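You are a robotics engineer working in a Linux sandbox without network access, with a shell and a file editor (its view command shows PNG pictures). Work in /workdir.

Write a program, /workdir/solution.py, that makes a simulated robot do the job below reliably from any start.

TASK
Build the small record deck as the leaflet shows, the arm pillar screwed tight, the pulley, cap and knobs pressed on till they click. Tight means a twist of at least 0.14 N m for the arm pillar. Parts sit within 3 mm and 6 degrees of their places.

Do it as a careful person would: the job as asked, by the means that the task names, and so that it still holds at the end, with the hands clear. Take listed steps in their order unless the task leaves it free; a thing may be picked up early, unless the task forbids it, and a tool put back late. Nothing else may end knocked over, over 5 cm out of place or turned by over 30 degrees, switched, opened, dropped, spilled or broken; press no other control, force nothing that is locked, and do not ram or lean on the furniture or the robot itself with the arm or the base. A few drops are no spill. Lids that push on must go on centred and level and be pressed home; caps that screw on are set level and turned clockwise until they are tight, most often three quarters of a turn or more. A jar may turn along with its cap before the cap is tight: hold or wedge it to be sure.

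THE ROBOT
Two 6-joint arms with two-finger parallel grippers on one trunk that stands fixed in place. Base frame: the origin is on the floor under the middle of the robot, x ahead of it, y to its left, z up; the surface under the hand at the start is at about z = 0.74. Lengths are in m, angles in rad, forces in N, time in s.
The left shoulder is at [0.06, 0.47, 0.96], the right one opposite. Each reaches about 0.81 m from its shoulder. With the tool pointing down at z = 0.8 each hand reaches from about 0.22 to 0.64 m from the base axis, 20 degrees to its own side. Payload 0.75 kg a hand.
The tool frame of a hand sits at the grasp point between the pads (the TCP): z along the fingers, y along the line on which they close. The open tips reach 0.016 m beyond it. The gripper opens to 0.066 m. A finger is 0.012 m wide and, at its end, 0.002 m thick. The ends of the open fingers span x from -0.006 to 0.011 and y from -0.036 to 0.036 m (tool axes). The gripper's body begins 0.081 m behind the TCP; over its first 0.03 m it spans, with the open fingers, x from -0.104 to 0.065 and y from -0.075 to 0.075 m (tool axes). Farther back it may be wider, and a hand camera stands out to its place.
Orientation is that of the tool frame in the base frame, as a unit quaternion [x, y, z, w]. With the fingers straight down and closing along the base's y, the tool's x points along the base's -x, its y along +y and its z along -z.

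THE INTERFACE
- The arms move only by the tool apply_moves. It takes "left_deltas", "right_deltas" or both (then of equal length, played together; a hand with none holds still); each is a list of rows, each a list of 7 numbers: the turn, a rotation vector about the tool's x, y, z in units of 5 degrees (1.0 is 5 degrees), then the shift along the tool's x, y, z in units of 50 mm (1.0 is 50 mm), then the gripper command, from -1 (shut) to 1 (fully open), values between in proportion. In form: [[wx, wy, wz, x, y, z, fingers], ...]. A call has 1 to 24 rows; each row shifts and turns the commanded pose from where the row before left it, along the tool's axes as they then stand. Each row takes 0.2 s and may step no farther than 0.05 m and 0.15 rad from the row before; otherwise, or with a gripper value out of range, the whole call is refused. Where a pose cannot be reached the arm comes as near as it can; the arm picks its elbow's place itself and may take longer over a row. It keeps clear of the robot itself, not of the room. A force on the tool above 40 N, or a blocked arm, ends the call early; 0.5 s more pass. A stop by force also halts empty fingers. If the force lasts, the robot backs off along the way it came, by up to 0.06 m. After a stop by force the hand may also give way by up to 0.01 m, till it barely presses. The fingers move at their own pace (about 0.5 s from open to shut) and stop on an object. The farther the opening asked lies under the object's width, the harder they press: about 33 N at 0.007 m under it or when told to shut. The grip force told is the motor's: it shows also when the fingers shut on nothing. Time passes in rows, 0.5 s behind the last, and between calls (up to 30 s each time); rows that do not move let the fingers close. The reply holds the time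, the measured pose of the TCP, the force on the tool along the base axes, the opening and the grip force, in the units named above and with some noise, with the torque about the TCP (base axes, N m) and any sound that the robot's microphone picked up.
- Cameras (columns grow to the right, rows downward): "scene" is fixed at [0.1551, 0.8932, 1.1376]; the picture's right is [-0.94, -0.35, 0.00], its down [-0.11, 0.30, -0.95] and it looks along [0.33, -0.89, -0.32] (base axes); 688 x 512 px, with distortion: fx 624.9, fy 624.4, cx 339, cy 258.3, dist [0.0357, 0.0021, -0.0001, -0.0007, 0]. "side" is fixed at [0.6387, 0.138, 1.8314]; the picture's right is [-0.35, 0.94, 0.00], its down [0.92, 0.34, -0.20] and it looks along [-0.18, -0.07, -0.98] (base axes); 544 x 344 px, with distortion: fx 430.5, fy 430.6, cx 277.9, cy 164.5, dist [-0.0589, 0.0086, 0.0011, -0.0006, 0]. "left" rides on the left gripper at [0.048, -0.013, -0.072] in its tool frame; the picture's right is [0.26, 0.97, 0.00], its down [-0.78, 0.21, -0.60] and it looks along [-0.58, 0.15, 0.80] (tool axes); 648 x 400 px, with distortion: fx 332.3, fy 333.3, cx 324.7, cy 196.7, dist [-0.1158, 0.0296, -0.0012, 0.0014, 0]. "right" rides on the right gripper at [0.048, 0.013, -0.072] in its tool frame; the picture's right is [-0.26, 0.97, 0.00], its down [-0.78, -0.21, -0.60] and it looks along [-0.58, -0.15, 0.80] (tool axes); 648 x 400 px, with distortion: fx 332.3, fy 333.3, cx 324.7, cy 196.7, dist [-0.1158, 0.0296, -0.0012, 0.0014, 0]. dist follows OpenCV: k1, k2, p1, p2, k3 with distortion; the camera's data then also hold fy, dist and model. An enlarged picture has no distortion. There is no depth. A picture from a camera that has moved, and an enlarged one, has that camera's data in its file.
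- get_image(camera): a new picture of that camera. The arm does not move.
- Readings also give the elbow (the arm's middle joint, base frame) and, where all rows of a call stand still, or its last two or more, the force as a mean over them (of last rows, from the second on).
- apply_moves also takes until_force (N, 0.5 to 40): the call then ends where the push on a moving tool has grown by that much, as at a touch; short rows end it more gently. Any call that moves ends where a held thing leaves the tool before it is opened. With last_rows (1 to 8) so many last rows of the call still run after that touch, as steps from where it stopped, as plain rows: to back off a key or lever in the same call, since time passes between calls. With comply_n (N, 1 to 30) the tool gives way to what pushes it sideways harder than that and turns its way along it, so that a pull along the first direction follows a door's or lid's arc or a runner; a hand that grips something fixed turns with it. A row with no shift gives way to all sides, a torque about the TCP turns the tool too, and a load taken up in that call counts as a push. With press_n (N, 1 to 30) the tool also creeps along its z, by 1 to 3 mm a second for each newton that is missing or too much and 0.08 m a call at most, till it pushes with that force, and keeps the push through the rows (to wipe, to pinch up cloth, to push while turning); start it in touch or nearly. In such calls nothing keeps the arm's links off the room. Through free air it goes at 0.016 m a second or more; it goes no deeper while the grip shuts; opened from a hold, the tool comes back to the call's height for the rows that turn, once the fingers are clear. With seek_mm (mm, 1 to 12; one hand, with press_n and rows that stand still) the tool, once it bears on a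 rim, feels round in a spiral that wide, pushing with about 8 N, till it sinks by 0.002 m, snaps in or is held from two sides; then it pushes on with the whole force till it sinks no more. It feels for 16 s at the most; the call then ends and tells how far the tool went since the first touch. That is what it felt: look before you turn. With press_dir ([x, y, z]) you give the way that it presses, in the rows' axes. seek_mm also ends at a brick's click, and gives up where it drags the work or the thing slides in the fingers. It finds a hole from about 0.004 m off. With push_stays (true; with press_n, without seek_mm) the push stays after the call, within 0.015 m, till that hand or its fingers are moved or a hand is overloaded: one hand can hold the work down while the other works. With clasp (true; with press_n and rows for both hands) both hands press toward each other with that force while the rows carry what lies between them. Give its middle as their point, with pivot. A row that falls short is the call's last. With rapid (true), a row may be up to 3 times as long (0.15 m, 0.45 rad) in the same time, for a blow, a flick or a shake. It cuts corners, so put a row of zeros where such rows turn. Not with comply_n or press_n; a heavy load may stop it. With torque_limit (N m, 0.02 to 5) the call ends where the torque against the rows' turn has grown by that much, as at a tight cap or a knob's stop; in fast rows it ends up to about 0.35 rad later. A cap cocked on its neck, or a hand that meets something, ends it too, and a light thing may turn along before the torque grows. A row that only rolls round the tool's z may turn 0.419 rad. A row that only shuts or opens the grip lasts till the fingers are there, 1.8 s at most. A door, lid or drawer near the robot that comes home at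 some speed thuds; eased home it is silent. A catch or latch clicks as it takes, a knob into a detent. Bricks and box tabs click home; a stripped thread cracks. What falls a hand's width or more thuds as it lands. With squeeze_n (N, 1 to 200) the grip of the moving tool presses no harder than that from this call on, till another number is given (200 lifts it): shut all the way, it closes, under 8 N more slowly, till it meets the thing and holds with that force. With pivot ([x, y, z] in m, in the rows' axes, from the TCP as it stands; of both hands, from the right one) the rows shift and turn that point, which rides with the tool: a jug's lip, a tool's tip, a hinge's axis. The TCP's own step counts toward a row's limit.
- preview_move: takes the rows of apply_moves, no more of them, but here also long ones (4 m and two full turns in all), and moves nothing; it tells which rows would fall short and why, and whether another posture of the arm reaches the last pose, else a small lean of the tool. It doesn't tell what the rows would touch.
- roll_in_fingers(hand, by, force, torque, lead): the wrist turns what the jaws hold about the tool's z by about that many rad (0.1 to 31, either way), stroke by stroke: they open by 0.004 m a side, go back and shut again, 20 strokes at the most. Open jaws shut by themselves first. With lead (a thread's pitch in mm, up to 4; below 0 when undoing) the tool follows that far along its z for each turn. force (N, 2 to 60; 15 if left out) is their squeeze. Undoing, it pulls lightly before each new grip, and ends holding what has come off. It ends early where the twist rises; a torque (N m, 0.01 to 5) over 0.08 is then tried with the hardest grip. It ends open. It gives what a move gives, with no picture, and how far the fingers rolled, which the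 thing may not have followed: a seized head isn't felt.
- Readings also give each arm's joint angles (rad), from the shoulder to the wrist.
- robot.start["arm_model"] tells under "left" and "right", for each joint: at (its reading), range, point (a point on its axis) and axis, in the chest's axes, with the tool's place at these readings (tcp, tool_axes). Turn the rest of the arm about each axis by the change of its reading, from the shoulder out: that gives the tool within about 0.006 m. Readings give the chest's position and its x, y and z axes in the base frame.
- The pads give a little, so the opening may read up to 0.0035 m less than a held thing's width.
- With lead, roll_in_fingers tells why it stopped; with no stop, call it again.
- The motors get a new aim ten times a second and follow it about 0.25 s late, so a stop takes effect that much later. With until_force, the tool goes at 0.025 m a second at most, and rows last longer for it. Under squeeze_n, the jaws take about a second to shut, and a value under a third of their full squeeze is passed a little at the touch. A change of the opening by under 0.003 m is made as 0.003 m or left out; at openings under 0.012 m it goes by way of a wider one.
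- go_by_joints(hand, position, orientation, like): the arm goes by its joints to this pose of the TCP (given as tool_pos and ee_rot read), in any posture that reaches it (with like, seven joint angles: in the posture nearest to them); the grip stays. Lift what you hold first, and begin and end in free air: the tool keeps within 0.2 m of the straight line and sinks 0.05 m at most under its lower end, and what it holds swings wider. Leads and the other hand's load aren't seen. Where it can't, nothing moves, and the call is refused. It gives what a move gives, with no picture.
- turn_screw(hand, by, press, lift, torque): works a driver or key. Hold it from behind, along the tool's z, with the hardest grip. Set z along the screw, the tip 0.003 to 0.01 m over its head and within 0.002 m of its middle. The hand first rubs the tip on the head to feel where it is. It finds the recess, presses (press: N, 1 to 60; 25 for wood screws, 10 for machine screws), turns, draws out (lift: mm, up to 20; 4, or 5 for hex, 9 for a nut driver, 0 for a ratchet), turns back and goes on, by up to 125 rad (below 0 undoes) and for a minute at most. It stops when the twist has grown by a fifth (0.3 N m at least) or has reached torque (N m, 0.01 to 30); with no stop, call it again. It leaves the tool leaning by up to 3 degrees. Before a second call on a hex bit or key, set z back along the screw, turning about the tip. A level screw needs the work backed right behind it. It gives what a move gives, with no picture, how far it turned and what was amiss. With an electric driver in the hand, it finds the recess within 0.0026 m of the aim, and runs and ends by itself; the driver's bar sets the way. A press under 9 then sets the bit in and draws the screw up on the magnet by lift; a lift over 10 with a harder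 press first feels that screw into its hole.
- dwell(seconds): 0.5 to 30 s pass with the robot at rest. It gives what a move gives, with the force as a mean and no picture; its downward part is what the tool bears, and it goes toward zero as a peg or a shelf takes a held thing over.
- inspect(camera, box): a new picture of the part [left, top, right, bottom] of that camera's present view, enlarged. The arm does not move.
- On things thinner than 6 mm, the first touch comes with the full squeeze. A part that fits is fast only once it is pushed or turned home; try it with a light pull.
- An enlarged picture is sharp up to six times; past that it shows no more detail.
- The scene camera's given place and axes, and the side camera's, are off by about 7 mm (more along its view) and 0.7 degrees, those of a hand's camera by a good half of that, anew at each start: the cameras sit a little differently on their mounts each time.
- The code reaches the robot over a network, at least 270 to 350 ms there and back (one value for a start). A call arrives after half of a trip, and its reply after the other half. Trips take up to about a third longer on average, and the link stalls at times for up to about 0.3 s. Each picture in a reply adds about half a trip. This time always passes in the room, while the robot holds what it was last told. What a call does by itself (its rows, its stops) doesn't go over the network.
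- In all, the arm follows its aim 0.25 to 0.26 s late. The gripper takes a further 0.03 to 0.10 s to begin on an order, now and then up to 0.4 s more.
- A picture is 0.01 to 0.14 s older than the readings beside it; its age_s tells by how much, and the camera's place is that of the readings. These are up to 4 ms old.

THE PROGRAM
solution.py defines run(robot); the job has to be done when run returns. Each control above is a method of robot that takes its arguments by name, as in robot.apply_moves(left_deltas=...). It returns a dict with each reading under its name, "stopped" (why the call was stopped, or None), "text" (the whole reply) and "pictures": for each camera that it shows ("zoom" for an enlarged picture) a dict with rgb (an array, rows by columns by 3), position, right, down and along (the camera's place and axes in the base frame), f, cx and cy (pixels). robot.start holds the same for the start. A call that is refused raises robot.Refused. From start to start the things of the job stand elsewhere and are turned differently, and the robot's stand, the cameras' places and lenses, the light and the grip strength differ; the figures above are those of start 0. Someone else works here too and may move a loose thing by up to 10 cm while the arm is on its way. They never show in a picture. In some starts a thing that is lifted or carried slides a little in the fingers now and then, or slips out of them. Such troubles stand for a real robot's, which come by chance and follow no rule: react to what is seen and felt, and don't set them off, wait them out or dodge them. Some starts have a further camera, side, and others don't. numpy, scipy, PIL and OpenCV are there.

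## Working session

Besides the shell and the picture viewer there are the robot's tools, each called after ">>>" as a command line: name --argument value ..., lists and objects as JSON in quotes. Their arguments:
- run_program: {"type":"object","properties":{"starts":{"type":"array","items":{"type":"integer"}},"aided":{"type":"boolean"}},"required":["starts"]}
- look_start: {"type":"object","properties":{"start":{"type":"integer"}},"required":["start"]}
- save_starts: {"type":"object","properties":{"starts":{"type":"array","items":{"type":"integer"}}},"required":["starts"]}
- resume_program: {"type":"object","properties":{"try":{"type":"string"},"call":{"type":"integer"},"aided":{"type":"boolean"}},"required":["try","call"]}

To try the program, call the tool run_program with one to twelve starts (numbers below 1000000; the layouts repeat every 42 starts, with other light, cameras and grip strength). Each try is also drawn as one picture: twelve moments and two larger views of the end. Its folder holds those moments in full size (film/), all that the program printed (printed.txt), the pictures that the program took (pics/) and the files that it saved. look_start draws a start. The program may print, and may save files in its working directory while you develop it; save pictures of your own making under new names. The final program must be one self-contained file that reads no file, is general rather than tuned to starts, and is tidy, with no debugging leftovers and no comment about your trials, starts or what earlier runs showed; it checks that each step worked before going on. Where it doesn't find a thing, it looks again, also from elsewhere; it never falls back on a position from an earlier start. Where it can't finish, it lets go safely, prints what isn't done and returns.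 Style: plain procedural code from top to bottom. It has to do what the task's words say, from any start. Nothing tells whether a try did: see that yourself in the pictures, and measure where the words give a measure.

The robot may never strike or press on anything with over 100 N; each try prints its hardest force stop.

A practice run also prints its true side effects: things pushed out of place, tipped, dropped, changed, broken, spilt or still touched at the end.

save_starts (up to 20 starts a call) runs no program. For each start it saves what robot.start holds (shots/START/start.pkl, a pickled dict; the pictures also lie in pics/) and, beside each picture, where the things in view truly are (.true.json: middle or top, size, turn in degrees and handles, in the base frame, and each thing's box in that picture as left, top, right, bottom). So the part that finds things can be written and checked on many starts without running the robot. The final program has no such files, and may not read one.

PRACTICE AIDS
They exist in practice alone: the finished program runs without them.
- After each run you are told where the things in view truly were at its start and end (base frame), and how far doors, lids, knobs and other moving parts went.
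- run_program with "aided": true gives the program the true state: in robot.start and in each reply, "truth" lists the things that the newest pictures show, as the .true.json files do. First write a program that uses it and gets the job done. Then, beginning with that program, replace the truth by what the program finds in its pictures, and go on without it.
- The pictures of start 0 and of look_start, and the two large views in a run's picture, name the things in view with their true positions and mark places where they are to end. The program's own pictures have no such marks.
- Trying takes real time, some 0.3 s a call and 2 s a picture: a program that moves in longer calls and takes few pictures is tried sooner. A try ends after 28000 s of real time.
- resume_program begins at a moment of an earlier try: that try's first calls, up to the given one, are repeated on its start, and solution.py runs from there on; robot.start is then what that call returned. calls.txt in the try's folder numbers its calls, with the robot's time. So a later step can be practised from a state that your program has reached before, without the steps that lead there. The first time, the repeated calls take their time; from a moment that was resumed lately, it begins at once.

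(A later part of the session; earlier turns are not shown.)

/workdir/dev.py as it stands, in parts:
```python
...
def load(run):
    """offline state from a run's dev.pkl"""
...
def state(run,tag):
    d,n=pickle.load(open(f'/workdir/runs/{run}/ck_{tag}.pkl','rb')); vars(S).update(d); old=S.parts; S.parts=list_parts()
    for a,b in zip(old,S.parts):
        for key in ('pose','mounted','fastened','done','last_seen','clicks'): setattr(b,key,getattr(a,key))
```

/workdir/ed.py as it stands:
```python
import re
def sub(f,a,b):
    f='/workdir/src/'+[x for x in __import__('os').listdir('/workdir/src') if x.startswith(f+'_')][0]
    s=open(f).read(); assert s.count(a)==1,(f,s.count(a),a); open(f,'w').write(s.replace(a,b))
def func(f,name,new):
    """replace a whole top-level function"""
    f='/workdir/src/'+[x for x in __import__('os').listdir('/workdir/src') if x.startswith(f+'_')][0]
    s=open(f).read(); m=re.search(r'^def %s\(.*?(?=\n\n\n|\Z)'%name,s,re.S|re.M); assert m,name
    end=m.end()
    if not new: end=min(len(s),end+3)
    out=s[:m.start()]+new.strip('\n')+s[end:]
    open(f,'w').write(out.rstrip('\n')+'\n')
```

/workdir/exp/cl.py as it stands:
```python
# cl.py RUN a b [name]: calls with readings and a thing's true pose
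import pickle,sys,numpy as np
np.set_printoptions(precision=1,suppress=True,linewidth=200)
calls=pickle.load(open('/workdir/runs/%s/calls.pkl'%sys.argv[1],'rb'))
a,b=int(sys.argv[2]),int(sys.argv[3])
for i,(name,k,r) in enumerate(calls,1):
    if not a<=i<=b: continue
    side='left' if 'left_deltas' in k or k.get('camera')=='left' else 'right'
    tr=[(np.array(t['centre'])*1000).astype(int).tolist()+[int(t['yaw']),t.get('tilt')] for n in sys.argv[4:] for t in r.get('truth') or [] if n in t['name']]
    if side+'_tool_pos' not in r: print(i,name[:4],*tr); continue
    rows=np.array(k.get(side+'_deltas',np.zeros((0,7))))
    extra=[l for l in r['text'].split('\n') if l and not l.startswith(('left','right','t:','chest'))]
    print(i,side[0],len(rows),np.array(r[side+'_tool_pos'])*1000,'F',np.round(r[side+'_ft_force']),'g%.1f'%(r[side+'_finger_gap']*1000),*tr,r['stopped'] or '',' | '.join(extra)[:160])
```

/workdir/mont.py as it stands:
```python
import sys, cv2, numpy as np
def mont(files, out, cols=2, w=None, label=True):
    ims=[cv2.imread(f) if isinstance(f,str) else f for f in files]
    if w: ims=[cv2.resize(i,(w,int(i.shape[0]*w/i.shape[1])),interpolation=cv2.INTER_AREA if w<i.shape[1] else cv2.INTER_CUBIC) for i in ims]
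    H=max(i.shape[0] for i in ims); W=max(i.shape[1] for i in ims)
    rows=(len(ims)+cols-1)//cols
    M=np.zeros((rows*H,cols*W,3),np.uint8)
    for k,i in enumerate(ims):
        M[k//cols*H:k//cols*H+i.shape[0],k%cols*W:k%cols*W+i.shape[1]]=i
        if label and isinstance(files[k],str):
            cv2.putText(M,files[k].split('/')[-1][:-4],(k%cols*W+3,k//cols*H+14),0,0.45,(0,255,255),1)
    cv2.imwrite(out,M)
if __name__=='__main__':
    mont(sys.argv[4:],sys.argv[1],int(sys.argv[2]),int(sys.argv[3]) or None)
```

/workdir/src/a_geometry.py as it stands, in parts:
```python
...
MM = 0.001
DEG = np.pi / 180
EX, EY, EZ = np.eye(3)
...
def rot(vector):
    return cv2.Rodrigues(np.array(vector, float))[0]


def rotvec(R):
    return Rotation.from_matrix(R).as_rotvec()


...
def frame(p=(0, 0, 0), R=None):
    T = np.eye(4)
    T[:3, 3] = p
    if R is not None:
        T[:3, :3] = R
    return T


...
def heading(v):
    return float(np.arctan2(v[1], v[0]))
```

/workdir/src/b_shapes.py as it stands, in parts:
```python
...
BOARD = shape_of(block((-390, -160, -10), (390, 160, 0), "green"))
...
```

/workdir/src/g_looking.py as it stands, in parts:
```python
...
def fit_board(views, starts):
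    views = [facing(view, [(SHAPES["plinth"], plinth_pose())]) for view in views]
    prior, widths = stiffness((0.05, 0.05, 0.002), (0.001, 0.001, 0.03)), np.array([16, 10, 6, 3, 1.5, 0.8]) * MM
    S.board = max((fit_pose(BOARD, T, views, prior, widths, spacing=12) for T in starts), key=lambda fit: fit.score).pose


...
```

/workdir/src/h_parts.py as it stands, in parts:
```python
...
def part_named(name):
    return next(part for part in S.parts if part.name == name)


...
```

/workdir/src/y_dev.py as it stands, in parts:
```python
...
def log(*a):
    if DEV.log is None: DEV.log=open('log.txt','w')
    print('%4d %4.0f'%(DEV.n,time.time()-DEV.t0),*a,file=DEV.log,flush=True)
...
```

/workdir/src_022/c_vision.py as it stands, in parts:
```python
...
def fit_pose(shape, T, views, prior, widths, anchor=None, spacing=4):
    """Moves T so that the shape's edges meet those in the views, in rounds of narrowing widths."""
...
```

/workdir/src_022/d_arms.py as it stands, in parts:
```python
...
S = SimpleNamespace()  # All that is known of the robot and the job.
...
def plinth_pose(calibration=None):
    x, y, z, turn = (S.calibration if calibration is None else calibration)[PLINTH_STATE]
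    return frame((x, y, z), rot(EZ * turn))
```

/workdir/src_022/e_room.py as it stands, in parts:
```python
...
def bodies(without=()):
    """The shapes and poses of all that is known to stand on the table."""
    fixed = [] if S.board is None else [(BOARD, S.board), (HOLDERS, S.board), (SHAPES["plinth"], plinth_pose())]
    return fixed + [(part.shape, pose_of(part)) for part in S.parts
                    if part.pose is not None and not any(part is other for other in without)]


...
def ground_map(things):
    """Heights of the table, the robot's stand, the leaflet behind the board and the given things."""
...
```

```bash
cd /workdir && python3 exp/cl.py 025_start12 470 481 counterweight 'tone arm' | ./sq | cut -c1-130; W=130 ./lg 025_start12 6arm 7cap 'close |plinth edge|slide' | head -12; cat > exp/f4.py <<'EOF'
from dev import *
for run in ('025_start7','025_start10'):
    state(run,'5pillar'); part=part_named('pillar'); g=ground_map(bodies([part]))
    print(S.board[2,3],plinth_pose()[2,3],rotvec(S.board[:3,:3])/DEG,np.unique(g[0].round(4),return_counts=True)[0][:12], [(np.abs(g[0]-h)<0.7*MM).sum() for h in (S.board[2,3],plinth_pose()[2,3])])
EOF
./py exp/f4.py
```

```text
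470 r 19 [451.4 -146.5 875.3] F [-5. -4. 0.] g65.7 [634, -256, 762, -150, 0] [513, -135, 770, -90, 0] 
471 insp [634, -256, 762, -150, 0] [513, -135, 770, -90, 0]
472 r 18 [525.2 -202.9 884.2] F [-7. -3. -1.] g65.7 [634, -256, 762, -150, 0] [513, -135, 770, -90, 0] 
473 insp [634, -256, 762, -150, 0] [513, -135, 770, -90, 0]
474 r 11 [548.5 -143. 816.8] F [-2. -3. 2.] g33.7 [634, -256, 762, -150, 0] [513, -135, 770, -90, 0] 
475 insp [634, -256, 762, -150, 0] [513, -135, 770, -90, 0]
476 r 6 [549.6 -142.6 797.4] F [-9. -5. 1.] g33.7 [634, -256, 762, -150, 0] [513, -135, 770, -90, 0] 
477 r 6 [553.6 -140.5 784.9] F [-7. -4. 1.] g33.7 [634, -256, 762, -150, 0] [513, -135, 770, -90, 0] 
478 r 2 [554.3 -140.6 782.6] F [-8. -5. 2.] g33.7 [634, -256, 762, -150, 0] [513, -135, 770, -90, 0] 
479 r 2 [555. -139.6 782.5] F [-4. -1. 6.] g20.9 [734, -246, 752, 1, 112] [514, -142, 770, -79, 0] 
480 r 6 [555.2 -140. 791.2] F [3. 2. -4.] g20.9 [860, -243, 752, -179, 12] [515, -143, 779, -79, 1] 
481 r 7 [555.5 -140.3 805.5] F [-0. -0. -4.] g20.8 [860, -243, 752, -179, 11] [515, -143, 793, -79, 0] 
468 CHECKPOINT 6arm 468
473 #261 examine arm merit 0.48 edge 0.66 n 478 at [521.24 -131.28 769.6] axis [-0.04 0.02 1.] 
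473 #262 plan arm ('right', 11, (0.08), (1.39))
475 #263 measure arm merit 0.66 edge 0.79 n 166 moved [-0.73 0.1 0.06 1.03 1.52 -0.45] 
479 #267 closed arm [20.9 0.35 0.47 0.1]
482 #268 measure arm merit 0.66 edge 0.79 n 196 moved [-0.65 -0.62 -0.3 -0.06 0.17 11.61] 
482 #269 measure arm merit 0.66 edge 0.79 n 196 moved [-0.68 -0.61 -0.27 0.02 0.21 11.63] 
485 #270 measure arm merit 0.57 edge 0.69 n 196 moved [-0.12 0.06 0.12 -0.22 0.19 -0.03] 
485 #271 measure arm merit 0.57 edge 0.70 n 198 moved [-0.12 0.02 0.15 -0.35 0.3 -0.01] 
487 #272 down arm [1.67 0.58 0.21 0.3 -1.2 8.]
495 #273 examine arm merit 0.63 edge 0.80 n 552 at [374.6 -51.12 758.34] axis [0.04 -0.03 1.] 
495 #274 plan arm ('left', 7, (0.08), (0.14))
0.7506046040347527 0.7873658425105289 [  0.05    0.13  -90.198] [0.74  0.743 0.752 0.754 0.754 0.757 0.76  0.762 0.763 0.766 0.768 0.768] [np.int64(0), np.int64(33050)]
0.7502344696413233 0.7863622829473488 [ -0.02    0.128 -89.559] [0.74  0.742 0.751 0.754 0.757 0.76  0.762 0.763 0.765 0.766 0.766 0.77 ] [np.int64(0), np.int64(33095)]
```

```bash
cd /workdir && python3 - <<'EOF'
from ed import *
sub('g','''    S.board = max((fit_pose(BOARD, T, views, prior, widths, spacing=12) for T in starts), key=lambda fit: fit.score).pose
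''','''    best = max((fit_pose(BOARD, T, views, prior, widths, spacing=12) for T in starts), key=lambda fit: fit.score).pose
    S.board = frame(best[:3, 3], rot(EZ * heading(best[:3, 0])))
''')
EOF
cat > exp/ta.py <<'EOF'
import pickle,sys,re,glob,numpy as np
from scipy.spatial.transform import Rotation as R
for run in sorted(glob.glob('/workdir/runs/02[25]_*')):
    calls=pickle.load(open(run+'/calls.pkl','rb'))
    for l in open(run+'/log.txt'):
        if ' closed arm' in l:
            i=int(l.split()[0]); a,b=calls[i-2][2],calls[i-1][2]; side='left' if 'left_deltas' in calls[i-1][1] else 'right'
            g=lambda r,n:[t for t in r['truth'] if n in t['name']][0]
            M=R.from_quat(a[side+'_ee_rot']).as_matrix(); cl=np.degrees(np.arctan2(M[1,1],M[0,1]))
            d=(cl-g(a,'tone arm')['yaw']+90)%180-90
            bo=[np.array(g(r,'board')['centre'])*1000 for r in (calls[i-5][2],a,b,calls[i][2])]
            print(run[-11:],'off %.0f tilt %.0f turned %.0f'%(d,np.degrees(np.arccos(-M[2,2])),g(b,'tone arm')['yaw']-g(a,'tone arm')['yaw']),'z',g(a,'tone arm')['centre'][2],'board',[(x-bo[0])[:2].round().tolist() for x in bo[1:]],'F',np.round(b[side+'_ft_force']))
EOF
python3 exp/ta.py
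```

```text
/022_start0 off -43 tilt 9 turned -6 z 0.77 board [[0.0, 0.0], [0.0, 0.0], [0.0, 0.0]] F [-9. -6.  2.]
/022_start0 off -42 tilt 16 turned -3 z 0.829 board [[0.0, 0.0], [0.0, 0.0], [0.0, 0.0]] F [-6. -8.  1.]
022_start17 off 42 tilt 12 turned 9 z 0.77 board [[0.0, 0.0], [0.0, 0.0], [0.0, 0.0]] F [-1. -1.  5.]
/022_start2 off -20 tilt 12 turned 0 z 0.77 board [[0.0, 0.0], [0.0, 0.0], [0.0, 0.0]] F [ 5. -1.  9.]
/022_start4 off 22 tilt 10 turned 2 z 0.77 board [[0.0, 0.0], [0.0, 0.0], [0.0, 0.0]] F [ 0. -0.  2.]
/022_start8 off 20 tilt 1 turned 1 z 0.77 board [[0.0, 0.0], [0.0, 0.0], [0.0, 0.0]] F [ 1. -1.  5.]
/025_start1 off -39 tilt 4 turned -5 z 0.77 board [[0.0, 0.0], [0.0, 0.0], [0.0, 0.0]] F [-12.  -6.   1.]
/025_start1 off -19 tilt 22 turned 0 z 0.757 board [[0.0, 0.0], [0.0, 0.0], [0.0, 0.0]] F [-2.  6.  1.]
025_start11 off 39 tilt 17 turned 5 z 0.77 board [[0.0, 0.0], [0.0, 0.0], [0.0, 0.0]] F [-0. -0.  1.]
025_start12 off 38 tilt 8 turned 11 z 0.77 board [[0.0, 0.0], [0.0, 0.0], [0.0, 0.0]] F [-4. -1.  6.]
025_start12 off -3 tilt 7 turned 0 z 0.757 board [[0.0, 0.0], [0.0, 0.0], [0.0, 0.0]] F [ 2. -3.  6.]
/025_start5 off 39 tilt 3 turned 2 z 0.77 board [[0.0, 0.0], [0.0, 0.0], [0.0, 0.0]] F [-8. -4.  0.]
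/025_start6 off 17 tilt 11 turned 0 z 0.77 board [[0.0, 0.0], [0.0, 0.0], [0.0, 0.0]] F [-8. -3.  3.]
/025_start9 off 42 tilt 3 turned 3 z 0.77 board [[0.0, 0.0], [0.0, 0.0], [0.0, 0.0]] F [-1. -1.  5.]
```

```bash
cd /workdir && ls && wc -l src/*.py && cat mk && cat ed.py && cat lg
```

```text
bundle.py
dev.py
ed.py
exp
lg
mk
mont.py
pics
py
runs
shots
solution.py
sq
src
src_019
src_022
start0
tmp
    92 src/a_geometry.py
   176 src/b_shapes.py
   228 src/c_vision.py
   101 src/d_arms.py
    97 src/e_room.py
   233 src/f_motion.py
   301 src/g_looking.py
   113 src/h_parts.py
   136 src/i_planning.py
   212 src/j_finding.py
   342 src/k_handling.py
   121 src/l_fastening.py
   160 src/m_job.py
    69 src/y_dev.py
  2381 total
#!/bin/bash
# mk [extra.py]: builds solution.py from the sources; with an argument adds the dev hooks and that file
cd /workdir
if [ -n "$1" ]; then cat src/[a-w]_*.py src/y_dev.py "$@" > solution.py; else cat src/[a-w]_*.py > solution.py; fi
python3 -m pyflakes solution.py 2>/dev/null | head; python3 -c "import ast;ast.parse(open('solution.py').read())"; wc -l solution.py
import re
def sub(f,a,b):
    f='/workdir/src/'+[x for x in __import__('os').listdir('/workdir/src') if x.startswith(f+'_')][0]
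    s=open(f).read(); assert s.count(a)==1,(f,s.count(a),a); open(f,'w').write(s.replace(a,b))
def func(f,name,new):
    """replace a whole top-level function"""
    f='/workdir/src/'+[x for x in __import__('os').listdir('/workdir/src') if x.startswith(f+'_')][0]
    s=open(f).read(); m=re.search(r'^def %s\(.*?(?=\n\n\n|\Z)'%name,s,re.S|re.M); assert m,name
    end=m.end()
    if not new: end=min(len(s),end+3)
    out=s[:m.start()]+new.strip('\n')+s[end:]
    open(f,'w').write(out.rstrip('\n')+'\n')
#!/bin/bash
# lg RUN FROM_TAG TO_TAG [extra-exclude-regex]
awk "/CHECKPOINT $2/{f=1} /CHECKPOINT $3/{if(f&&n++)exit} f{n++;print}" /workdir/runs/$1/log.txt | egrep -v "${4:-zzzz}" | sed -E 's/ +/ /g; s/np.float64//g; s/merit 0.00 //; s/plinth plinth/plinth/; s/^ ?([0-9]+) [0-9]+ /\1 /; s/\[ /[/g; s/ \]/]/g' | cut -c1-${W:-150}
```

```bash
cd /workdir && cat src/a_*.py src/b_*.py src/c_*.py
```

```text
"""Builds the small record deck with two arms.

Every part is found and measured by fitting its edges to the hand cameras' pictures.
Poses are 4 x 4 matrices; lengths are in metres unless a name says mm.
"""
from types import SimpleNamespace

import cv2
import numpy as np
from scipy.spatial import ConvexHull
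from scipy.spatial.transform import Rotation

# ---------------------------------------------------------------- geometry

MM = 0.001
DEG = np.pi / 180
EX, EY, EZ = np.eye(3)


def unit(v):
    v = np.asarray(v, float)
    return v / np.maximum(np.linalg.norm(v, axis=-1, keepdims=True), 1e-12)


def norm(v):
    return float(np.linalg.norm(v))


def wrap(angle):
    return (angle + np.pi) % (2 * np.pi) - np.pi


def rot(vector):
    return cv2.Rodrigues(np.array(vector, float))[0]


def rotvec(R):
    return Rotation.from_matrix(R).as_rotvec()


def angle_between(a, b):
    return float(np.arccos(np.clip(unit(a) @ unit(b), -1, 1)))


def swing(a, b):
    """The smallest rotation that takes direction a to direction b."""
    axis = np.cross(a, b)
    if norm(axis) < 1e-9:
        axis = np.cross(a, (0.6, 0.48, 0.64))
    return rot(unit(axis) * angle_between(a, b))


def frame(p=(0, 0, 0), R=None):
    T = np.eye(4)
    T[:3, 3] = p
    if R is not None:
        T[:3, :3] = R
    return T


END_FOR_END = np.diag([-1.0, -1, 1, 1])


def inv(T):
    return frame(-T[:3, :3].T @ T[:3, 3], T[:3, :3].T)


def carry(T, points):
    return np.asarray(points) @ T[:3, :3].T + T[:3, 3]


def shifted(T, shift):
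    return frame(T[:3, 3] + shift, T[:3, :3])


def nudged(T, twist):
    return frame(T[:3, 3] + twist[:3], rot(twist[3:]) @ T[:3, :3])


def turned_about(T, point, angle):
    """The pose turned about the vertical through a point."""
    return frame(point, rot(EZ * angle)) @ frame(-point) @ T


def twist_between(A, B):
    """The shift and turn, in the outer frame's axes, that take pose A to pose B."""
    return np.r_[B[:3, 3] - A[:3, 3], rotvec(B[:3, :3] @ A[:3, :3].T)]


def heading(v):
    return float(np.arctan2(v[1], v[0]))


# ---------------------------------------------------------------- shapes
# A shape holds convex solids (for hiding and for clearance) and points on its edges. An edge point is a row of:
# place, step to the next point, the normals of the two faces that meet there, and the number of its solid piece.
# The measures of the pieces are in millimetres.

def line(a, b, normal_a, normal_b, tag=0):
    n = max(2, int(norm(b - a) / (0.5 * MM)))
    rest = np.r_[(b - a) / n, normal_a, normal_b, tag]
    return np.c_[a + np.outer((np.arange(n) + 0.5) / n, b - a), np.tile(rest, (n, 1))]


def circle(centre, axis, radius, face_a, face_b):
    """A round edge; each face's normal is given as (outward, along the axis)."""
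    n = max(16, int(2 * np.pi * radius / (0.5 * MM)))
    a = np.arange(n) * 2 * np.pi / n
    out = np.c_[np.cos(a), np.sin(a), 0 * a] @ swing(EZ, axis).T
    normals = [unit(f[0] * out + f[1] * axis) for f in (face_a, face_b)]
    return np.c_[centre + radius * out, np.cross(axis, out) * 2 * np.pi * radius / n, *normals, 0 * a]


def piece(edges=(), solids=(), barrels=(), patches=()):
    return SimpleNamespace(edges=list(edges), solids=list(solids), barrels=list(barrels), patches=list(patches))


def convex(normals, offsets, corners, radius=0, axis=None):
    centre = (corners.min(0) + corners.max(0)) / 2
    return SimpleNamespace(normals=np.array(normals), offsets=np.array(offsets), corners=corners, centre=centre,
                           bound=np.linalg.norm(corners - centre, axis=1).max(), radius=radius, axis=axis)


def cylinder(radius, low, high, colour, bevel=(0, 0), at=(0, 0, 0), axis=EZ, middle=None):
    r, low, high, at = radius * MM, low * MM, high * MM, np.array(at) * MM
    edges = []
    for end, cut, way in ((low, bevel[0] * MM, -1), (high, bevel[1] * MM, 1)):
        if cut:
            edges.append(circle(at + axis * (end - way * cut), axis, r, (1, 0), (1, way)))
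        edges.append(circle(at + axis * end, axis, r - cut, (1, way if cut else 0), (0, way)))
    a = np.arange(16) * np.pi / 8
    rim = r * np.c_[np.cos(a), np.sin(a), 0 * a] @ swing(EZ, axis).T
    solid = convex([axis, -axis], [at @ axis + high, -at @ axis - low],
                   np.r_[at + rim + axis * low, at + rim + axis * high], r, axis)
    patches = [(at + out + axis * height, out / r, colour) for out in rim
               for height in np.arange(low + 3 * MM, high - 2.5 * MM, max(4 * MM, (high - low) / 6))]
    for share, shade in ((1 - 3 * MM / r, colour), (0.5, middle or colour))[:(radius > 5.5) + (radius > 12)]:
        patches += [(at + out * share + axis * end, axis * way, shade) for out in rim for end, way in ((low, -1), (high, 1))]
    barrel = (at + axis * (low + bevel[0] * MM), axis, high - low - sum(bevel) * MM, r)
    return piece(edges, [solid], [barrel] if barrel[2] > 1.5 * MM else [], patches)


def polyhedron(corners, colour):
    corners = np.array(corners, float) * MM
    solid = hull(corners / MM).solids[0]
    on_face = np.abs(corners @ solid.normals.T - solid.offsets).T < 0.01 * MM
    edges = [line(*corners[on_face[i] & on_face[j]], solid.normals[i], solid.normals[j])
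             for i in range(len(on_face)) for j in range(i) if (on_face[i] & on_face[j]).sum() == 2]
    patches = [(0.55 * corners[own].mean(0) + 0.45 * corner, normal, colour)
               for own, normal in zip(on_face, solid.normals) if np.sort(np.ptp(corners[own], axis=0))[1] > 3.5 * MM
               for corner in corners[own]]
    return piece(edges, [solid], patches=patches)


def block(low, high, colour):
    return polyhedron([(x, y, z) for x in (low[0], high[0]) for y in (low[1], high[1]) for z in (low[2], high[2])], colour)


def hull(corners):
    corners = np.array(corners, float) * MM
    faces = np.unique(ConvexHull(corners).equations.round(7), axis=0)
    return piece(solids=[convex(faces[:, :3], -faces[:, 3], corners)])


def ring(radius, height, way=1, at=(0, 0, 0), axis=EZ):
    """A round mark or the rim of a hole on a face that looks along the axis (way 1) or against it (-1)."""
    return piece([circle((np.array(at) + axis * height) * MM, axis, radius * MM, (0, way), (0, way))])


def end_face(radius, height, way, colour):
    """The middle of a round end: the mouth of a hole, or plain if it has a colour of its own."""
    spots = np.array([(0, 0), (1, 0), (0, 1), (-1, 0), (0, -1)]) * 0.4 * radius
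    patches = [(np.r_[spot, height] * MM, EZ * way, colour) for spot in spots] * 2
    return piece(ring(radius, height, way).edges if colour == "hole" else [], patches=patches)


def ends(radius, length, colour):
    """A hole in the lower end and none in the upper."""
    return end_face(radius, 0, -1, "hole"), end_face(radius, length, 1, colour)


def outline(corners, normal):
    """A straight-sided mark or the rim of a hole on a face."""
    corners = np.array(corners) * MM
    return piece([line(a, b, normal, normal) for a, b in zip(corners, np.roll(corners, -1, 0))])


def shape_of(*pieces):
    edges = [np.c_[e[:, :12], np.full(len(e), n if p.solids else -1)] for n, p in enumerate(pieces) for e in p.edges]
    barrels = [b + (n,) for n, p in enumerate(pieces) for b in p.barrels]
    solids = [s for p in pieces for s in p.solids]
    patches = [np.array(column) for column in zip(*[patch for p in pieces for patch in p.patches])]
    return SimpleNamespace(edges=np.vstack(edges) if edges else np.zeros((0, 13)), barrels=barrels, solids=solids,
                           patches=patches,
                           corners=np.vstack([s.corners for s in solids] or [np.zeros(3)]))


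# The plinth's frame: the middle of its top, x to the right and y to the back as seen from the knobs' side.
BEARING, IDLER_POST, MOTOR_SHAFT = (-25, 8, 0), (-66, 48.2, 0), (-75.5, 21.8, 0)
STUD, SOCKET, KNOB_SHAFTS = (105, 55, 0), (105, -20, 0), ((-117, -75, 0), (56, -80, 0))
PLINTH_TOP = 36 * MM

SHAPES = {
    "plinth": shape_of(
        block((-139.5, -99.5, -28.7), (139.5, 99.5, 0), "wood"),
        ring(10.9, 0.3, at=BEARING), ring(5.1, 0.3, at=BEARING),
        cylinder(7, 0, 3, "metal", at=IDLER_POST), cylinder(3, 3, 16, "metal", (0, 1), IDLER_POST),
        ring(9, 1, at=MOTOR_SHAFT), cylinder(2, 1, 11, "metal", (0, 0.8), MOTOR_SHAFT),
        cylinder(4, 0, 14, "metal", (0, 1), STUD),
        outline(np.array(SOCKET) + [(-5.3, -3.7, 0), (5.3, -3.7, 0), (5.3, 3.7, 0), (-5.3, 3.7, 0)], EZ),
        *[cylinder(6, 0, 2, "metal", at=at) for at in KNOB_SHAFTS],
        *[cylinder(3, 2, 12, "metal", (0, 1), at) for at in KNOB_SHAFTS]),
    "idler": shape_of(cylinder(20, 0, 12, "red", middle="metal"),
                      ring(14.6, 12), ring(4.3, 12), ring(14.6, 0, -1), ring(4.3, 0, -1)),
    "pulley": shape_of(cylinder(7, 0, 15, "brass", (0, 1)), *ends(3.3, 15, "brass")),
    "spindle": shape_of(cylinder(5, 0, 24, "metal", (1, 0)), cylinder(14, 24, 42, "metal"),
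                        cylinder(3.5, 42, 70, "metal", (0, 1))),
    "platter": shape_of(cylinder(85, 0, 20, "metal"), cylinder(83, 20, 22, "cork"), cylinder(18.5, 22, 34, "metal"),
                        ring(3.7, 34)),
    "rest": shape_of(block((-5, -3.5, 0), (5, 3.5, 13), "cream"), block((-9, -6, 13), (9, 6, 40), "cream"),
                     *[polyhedron([(side * x, y, z) for x, z in ((5, 40), (9, 40), (9, 50), (7, 50), (5, 47)) for y in (-6, 6)],
                                  "cream") for side in (-1, 1)]),
    "pillar": shape_of(cylinder(13, 0, 24, "black"), cylinder(4, 24, 49, "metal", (0, 1.2)), ring(5, 0, -1)),
    "arm": shape_of(cylinder(11, 0, 16, "metal"), ring(4.2, 16),
                    cylinder(4, -100, -10, "metal", at=(0, 0, 8), axis=EY),
                    polyhedron([(x * half, y, 8 + z * half) for y, half in ((-100, 2.5), (-112.8, 2.5), (-114, 1.3))
                                for x in (-1, 1) for z in (-1, 1)], "metal"),
                    cylinder(5.5, 10, 16.5, "metal", at=(0, 0, 8), axis=EY),
                    cylinder(4, 16.5, 40, "metal", (0, 1), (0, 0, 8), EY)),
    "cap": shape_of(cylinder(9.5, 0, 14, "orange", (0, 1.5)), *ends(5, 14, "orange")),
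    "headshell": shape_of(block((-8, -15, 7), (8, 15, 21), "black"), block((-6, -14, 0), (6, 10, 7), "red"),
                          outline([(-2.7, 15, 11.3), (2.7, 15, 11.3), (2.7, 15, 16.7), (-2.7, 15, 16.7)], EY)),
    "counterweight": shape_of(cylinder(12, -9, 9, "metal"), ring(5.3, 9), ring(5.3, -9, -1)),
    "weight": shape_of(cylinder(20, 0, 16, "brass", (0, 2)), *ends(5, 16, "brass")),
    "knob": shape_of(cylinder(11, 0, 16, "cream", (0, 1.5)), *ends(4, 16, "cream")),
}

# The board's frame: the middle of its top, with the plinth's axes as both are laid out.
BOARD_THICKNESS = 10 * MM
BOARD = shape_of(block((-390, -160, -10), (390, 160, 0), "green"))
HOLDERS = shape_of(cylinder(11, 0, 12, "green", at=(194.5, 75, 0)), block((183, -4, 0), (206, 4, 22), "green"),
                   block((251, 8, 0), (256, 32, 4), "green"), block((274, 8, 0), (279, 32, 4), "green"),
                   block((321, -57, 0), (350, -33, 10), "green"), cylinder(10.5, 0, 22, "green", at=(-340, -110, 0)))

# The gripper, in the tool frame. A finger's sections are (z, x from, x to, y from, y to), y from its pad outward.
FINGER_TIP = np.array([3.7, 0, 16]) * MM
FINGER_SECTIONS = ((16, -1.5, 9, 0.3, 1.5), (-20, -13.6, 19.7, 3.4, 16.5), (-42, -22, 28, 5, 23), (-81, -16, 20, 6, 26))
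GRIPPER_BODY = shape_of(
    block((-24, -75, -108), (26, 75, -81), "black"), block((-26, -26, -230), (26, 26, -108), "black"),
    hull([(x, y, z) for x, z in ((24, -81), (42, -72), (57, -65), (69, -82), (52, -97), (24, -97)) for y in (-28, 28)]),
    hull([(x, y, z) for x, z in ((-24, -108), (-97, -98), (-110, -118), (-70, -150), (-24, -145)) for y in (-26, 26)]))


def fingers(gap):
    pieces = []
    for side in (-1, 1):
        sections = [[(x, side * (gap / MM / 2 + y), s[0]) for x in s[1:3] for y in s[3:5]] for s in FINGER_SECTIONS]
        pieces += [hull(a + b) for a, b in zip(sections, sections[1:])]
    return shape_of(*pieces)


def finger_edges(gap):
    """The edges of the open fingers that the hand's own camera sees."""
    heel, fork = (-1.51, 0.3, 15.9), (2.54, 1.9, -2.41)
    ends = [(heel, (8.96, 0.3, 15.9)), (heel, (-13.56, 3.43, -20)), (fork, (-3.41, 3.43, -20)),
            (fork, (6.07, 3.43, -20)), ((8.96, 0.54, 15.9), (16.29, 15.74, -20))]
    return shape_of(piece([line(*[(np.array(p) * MM + EY * gap / 2) * (1, side, 1) for p in pair], EX, EX)
                           for side in (-1, 1) for pair in ends]))

# ---------------------------------------------------------------- pictures and edge fitting

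def make_view(picture, pose=None):
    """A picture with its lens and its camera's pose (x right, y down, z along the view)."""
    if pose is None:
        pose = given_camera(picture)
    return SimpleNamespace(
        pose=pose, f=picture["f"], fy=picture.get("fy", picture["f"]), cx=picture["cx"], cy=picture["cy"],
        dist=np.array(picture.get("dist", np.zeros(5)), float), rgb=picture["rgb"], blockers=[],
        levels=[np.ascontiguousarray(picture["rgb"], np.uint8)], cache={})


def given_camera(picture):
    u, _, vt = np.linalg.svd(np.c_[picture["right"], picture["down"], picture["along"]])
    return frame(picture["position"], u @ vt)


def project(view, points):
    """Pixels and depths of points."""
    local = (np.atleast_2d(points) - view.pose[:3, 3]) @ view.pose[:3, :3]
    depth = np.maximum(local[:, 2], 1e-4)
    x, y = local[:, 0] / depth, local[:, 1] / depth
    k1, k2, p1, p2, _ = view.dist
    r2 = x * x + y * y
    bend = 1 + k1 * np.minimum(r2, 2.5) + k2 * np.minimum(r2, 2.5) ** 2
    u = view.f * (x * bend + 2 * p1 * x * y + p2 * (r2 + 2 * x * x)) + view.cx
    v = view.fy * (y * bend + p1 * (r2 + 2 * y * y) + 2 * p2 * x * y) + view.cy
    return np.c_[u, v], depth


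def rays(view, pixels):
    lens = np.array([[view.f, 0, view.cx], [0, view.fy, view.cy], [0, 0, 1]])
    flat = cv2.undistortPoints(np.array(pixels, float).reshape(-1, 1, 2), lens, view.dist).reshape(-1, 2)
    return unit(np.c_[flat, np.ones(len(flat))] @ view.pose[:3, :3].T)


def on_level(view, pixels, height):
    """Where the pixels' rays meet a level plane."""
    ray, eye = rays(view, pixels), view.pose[:3, 3]
    return eye + ray * ((height - eye[2]) / np.minimum(ray[:, 2], -1e-3))[:, None]


def in_picture(view, pixels, margin=2):
    rows, columns = view.rgb.shape[:2]
    return (pixels >= margin).all(1) & (pixels[:, 0] < columns - 1 - margin) & (pixels[:, 1] < rows - 1 - margin)


def level(view, n):
    while len(view.levels) <= n:
        view.levels.append(cv2.pyrDown(view.levels[-1]))
    return view.levels[n]


def sample(image, pixels):
    flat = np.ascontiguousarray(pixels.reshape(len(pixels), -1, 2), np.float32)
    values = cv2.remap(image, flat, None, cv2.INTER_LINEAR, borderMode=cv2.BORDER_REPLICATE)
    return values.reshape(pixels.shape[:-1] + image.shape[2:]).astype(np.float32)


def hidden(solids, points, eye, slack=0.15 * MM):
    """Which points the solids hide from the eye; all in the solids' own frame."""
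    way = eye - points
    blocked = np.zeros(len(points), bool)
    for solid in solids:
        offset = solid.centre - points
        along = np.clip((offset * way).sum(1) / (way * way).sum(1), 0, 1)
        near = np.flatnonzero((((offset - along[:, None] * way) ** 2).sum(1) < solid.bound ** 2) & ~blocked)
        if not len(near):
            continue
        p, d = points[near], way[near]
        gap, rate = solid.offsets - slack - p @ solid.normals.T, d @ solid.normals.T
        t = gap / np.where(np.abs(rate) < 1e-12, 1e-12, rate)
        enter = np.where(rate <= -1e-12, t, 0).max(1).clip(0)
        leave = np.where(rate > -1e-12, t, 1).min(1).clip(None, 1)
        if solid.radius:
            p, d = p - solid.centre, d - np.outer(d @ solid.axis, solid.axis)
            p = p - np.outer(p @ solid.axis, solid.axis)
            a, b = (d * d).sum(1) + 1e-15, (p * d).sum(1)
            root = np.sqrt(np.maximum(b * b - a * ((p * p).sum(1) - (solid.radius - slack) ** 2), 0))
            enter, leave = np.maximum(enter, (-b - root) / a), np.minimum(leave, (-b + root) / a)
        blocked[near] = enter < leave
    return blocked


def unblocked(view, points):
    free = np.ones(len(points), bool)
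    for shape, T in view.blockers:
        back = inv(T)
        free &= ~hidden(shape.solids, carry(back, points), carry(back, view.pose[:3, 3]))
    return free


def visible_edges(shape, T, view, spacing):
    """Points about `spacing` pixels apart on the edges that the view shows, with their normals in the picture."""
    eye = carry(inv(T), view.pose[:3, 3])
    edges = shape.edges
    sight = unit(eye - edges[:, 0:3])
    edges = [edges[np.maximum((sight * edges[:, 6:9]).sum(1), (sight * edges[:, 9:12]).sum(1)) > 0.03]]
    for start, axis, length, radius, tag in shape.barrels:
        across = eye - start - axis * ((eye - start) @ axis)
        if norm(across) > 1.3 * radius:
            cosine, toward = radius / norm(across), unit(across)
            for side in (-1, 1):
                out = cosine * toward + side * np.sqrt(1 - cosine ** 2) * np.cross(axis, toward)
                edges.append(line(start + radius * out, start + radius * out + length * axis, out, out, tag))
    edges = np.vstack(edges)
    points = carry(T, edges[:, :3])
    pixels, depth = project(view, points)
    step = project(view, points + edges[:, 3:6] @ T[:3, :3].T)[0] - pixels
    length = np.linalg.norm(step, axis=1) * (in_picture(view, pixels) & (depth > 0.02))
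    keep = np.flatnonzero(np.diff(np.floor(np.cumsum(np.minimum(length / spacing, 1))), prepend=0) > 0)
    keep = keep[~hidden(shape.solids, edges[keep, :3], eye)]
    keep = keep[unblocked(view, points[keep])]
    return edges[keep], pixels[keep], unit(step[keep])[:, ::-1] * (1, -1), depth[keep]


def edge_candidates(view, pixels, normals, reach):
    """Offsets (pixels) and strengths (0 to 1) of the colour steps along each normal."""
    n = int(np.clip(np.ceil(np.log2(reach / 14)), 0, 4))
    scale = 2 ** n
    half = int(np.ceil(reach / scale / 0.7)) + 2
    offsets = np.arange(-half, half + 1) * 0.7
    lines = pixels[:, None] / scale + normals[:, None] * offsets[None, :, None]
    along = normals[:, None, ::-1] * (1, -1)
    profile = sum(sample(level(view, n), lines + k * along) for k in (-1.3, 0, 1.3)) / 3
    slope = profile[:, 2:] - profile[:, :-2]
    contrast = np.linalg.norm(slope, axis=2)
    relative = contrast / np.sqrt(profile[:, 1:-1].mean(2) + 25)
    before, here, after = contrast[:, :-2], contrast[:, 1:-1], contrast[:, 2:]
    peak = (here > before) & (here >= after)
    fraction = 0.5 * (before - after) / np.minimum(before - 2 * here + after, -1e-3)
    strength = relative[:, 1:-1] ** 2
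    strength = strength / (strength + 1.0 + 0.05 * strength.max(1, keepdims=True))
    return (offsets[2:-2] + 0.7 * fraction * peak) * scale, strength * peak


def edge_terms(shape, T, view, reach, spacing):
    """Edge candidates of one view, in metres at the object, and how a twist of T moves the model's edges."""
    edges, pixels, normals, depth = visible_edges(shape, T, view, spacing)
    if len(edges) < 3:
        return None
    size = depth / view.f
    offsets, strengths = edge_candidates(view, pixels, normals, max(reach / np.median(size), 2.5))
    points = carry(T, edges[:, :3])
    slopes = np.stack([((project(view, points + 1e-5 * e)[0] - pixels) * normals).sum(1) for e in np.eye(3)], 1)
    slopes *= size[:, None] / 1e-5
    return SimpleNamespace(offsets=offsets * size[:, None], strengths=strengths, size=size, edges=edges,
                           pixels=pixels, jacobian=np.c_[slopes, np.cross(points - T[:3, 3], slopes)])


def best_matches(term, predicted, width):
    """For each edge point: its likeliest offset, and how good that match is."""
    width = np.maximum(width, 0.8 * term.size)[:, None]
    merit = term.strengths * np.exp(-0.5 * ((term.offsets - predicted[:, None]) / width) ** 2)
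    rows, best = np.arange(len(merit)), merit.argmax(1)
    return term.offsets[rows, best], merit[rows, best], width[:, 0]


def stiffness(shift, turn):
    """A prior's information matrix from its spreads along and about the frame's axes."""
    return np.diag(np.r_[np.ones(3) * shift, np.ones(3) * turn] ** -2.0)


def fit_pose(shape, T, views, prior, widths, anchor=None, spacing=4):
    """Moves T so that the shape's edges meet those in the views, in rounds of narrowing widths."""
    anchor = T if anchor is None else anchor
    result = SimpleNamespace(pose=T, score=0.0, count=0, information=prior, terms=[])
    for width in widths:
        terms = [t for t in (edge_terms(shape, T, v, 2.5 * width, spacing) for v in views) if t]
        if not terms:
            return result
        twist, pull = np.zeros(6), twist_between(T, anchor)
        for narrow in (1, 0.8, 0.6):
            information, gradient, merits = prior.copy(), prior @ pull, []
            for term in terms:
                offsets, merit, used = best_matches(term, term.jacobian @ twist, width * narrow)
                weighted = term.jacobian * (merit / (4 * used ** 2 + (used / MM * used) ** 2 * 8))[:, None]
                information += weighted.T @ term.jacobian
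                gradient += weighted.T @ offsets
                merits.append(merit)
            twist = np.linalg.solve(information, gradient)
        T = nudged(T, twist)
        merits = np.concatenate(merits)
        result = SimpleNamespace(pose=T, score=float(merits.mean()), count=len(merits),
                                 information=information, terms=terms)
    return result


def edge_maps(view, n):
    """Edge strength of a pyramid level across eight directions, spread by about a pixel."""
    if ("edges", n) not in view.cache:
        image = cv2.GaussianBlur(level(view, n).astype(np.float32), (0, 0), 0.6)
        gx, gy = (cv2.Sobel(image, -1, dx, 1 - dx, scale=0.175) for dx in (1, 0))
        light = image.mean(2) + 25
        xx, xy, yy = ((a * b).sum(2) / light for a, b in ((gx, gx), (gx, gy), (gy, gy)))
        maps = []
        for a in np.arange(8) * np.pi / 8:
            across = np.cos(a) ** 2 * xx + np.sin(2 * a) * xy + np.sin(a) ** 2 * yy
            maps.append(np.pad(across * (across / (xx + yy + 1e-6)) ** 3 / (xx + yy + 2.0), 1))
        view.cache["edges", n] = np.array(maps, np.float16)
    return view.cache["edges", n]


def shift_search(shape, T, view, reach, grain, count=1):
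    """The best poses among those that T takes as the camera pans; reach and grain are metres at the object."""
    eye = view.pose[:3, 3]
    edges, pixels, normals, depth = visible_edges(shape, T, view, 2)
    if len(edges) < 8:
        return []
    size = np.median(depth) / view.f
    n = int(np.clip(np.round(np.log2(grain / size)), 0, 4))
    pick = np.linspace(0, len(edges) - 1, min(len(edges), 260)).astype(int)
    half = int(np.ceil(reach / size / 2 ** n))
    maps = edge_maps(view, n)
    bins = np.round(np.arctan2(normals[pick, 1], normals[pick, 0]) / (np.pi / 8)).astype(int) % 8
    spots, steps = np.round(pixels[pick] / 2 ** n).astype(int) + 1, np.arange(-half, half + 1)
    rows = np.clip(spots[:, 1, None] + steps, 0, maps.shape[1] - 1)
    columns = np.clip(spots[:, 0, None] + steps, 0, maps.shape[2] - 1)
    scores = maps[bins[:, None, None], rows[:, :, None], columns[:, None, :]].mean(0, dtype=np.float32)
    peaks = np.argwhere(scores >= cv2.dilate(scores, np.ones((3, 3))))
    peaks = peaks[np.argsort(-scores[peaks[:, 0], peaks[:, 1]])[:count]]
    middle, found = pixels.mean(0), []
    for row, column in peaks:
        pan = swing(*rays(view, [middle, middle + (np.array([column, row]) - half) * 2 ** n]))
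        found.append((float(scores[row, column]), frame(eye + pan @ (T[:3, 3] - eye), pan @ T[:3, :3])))
    return found
```

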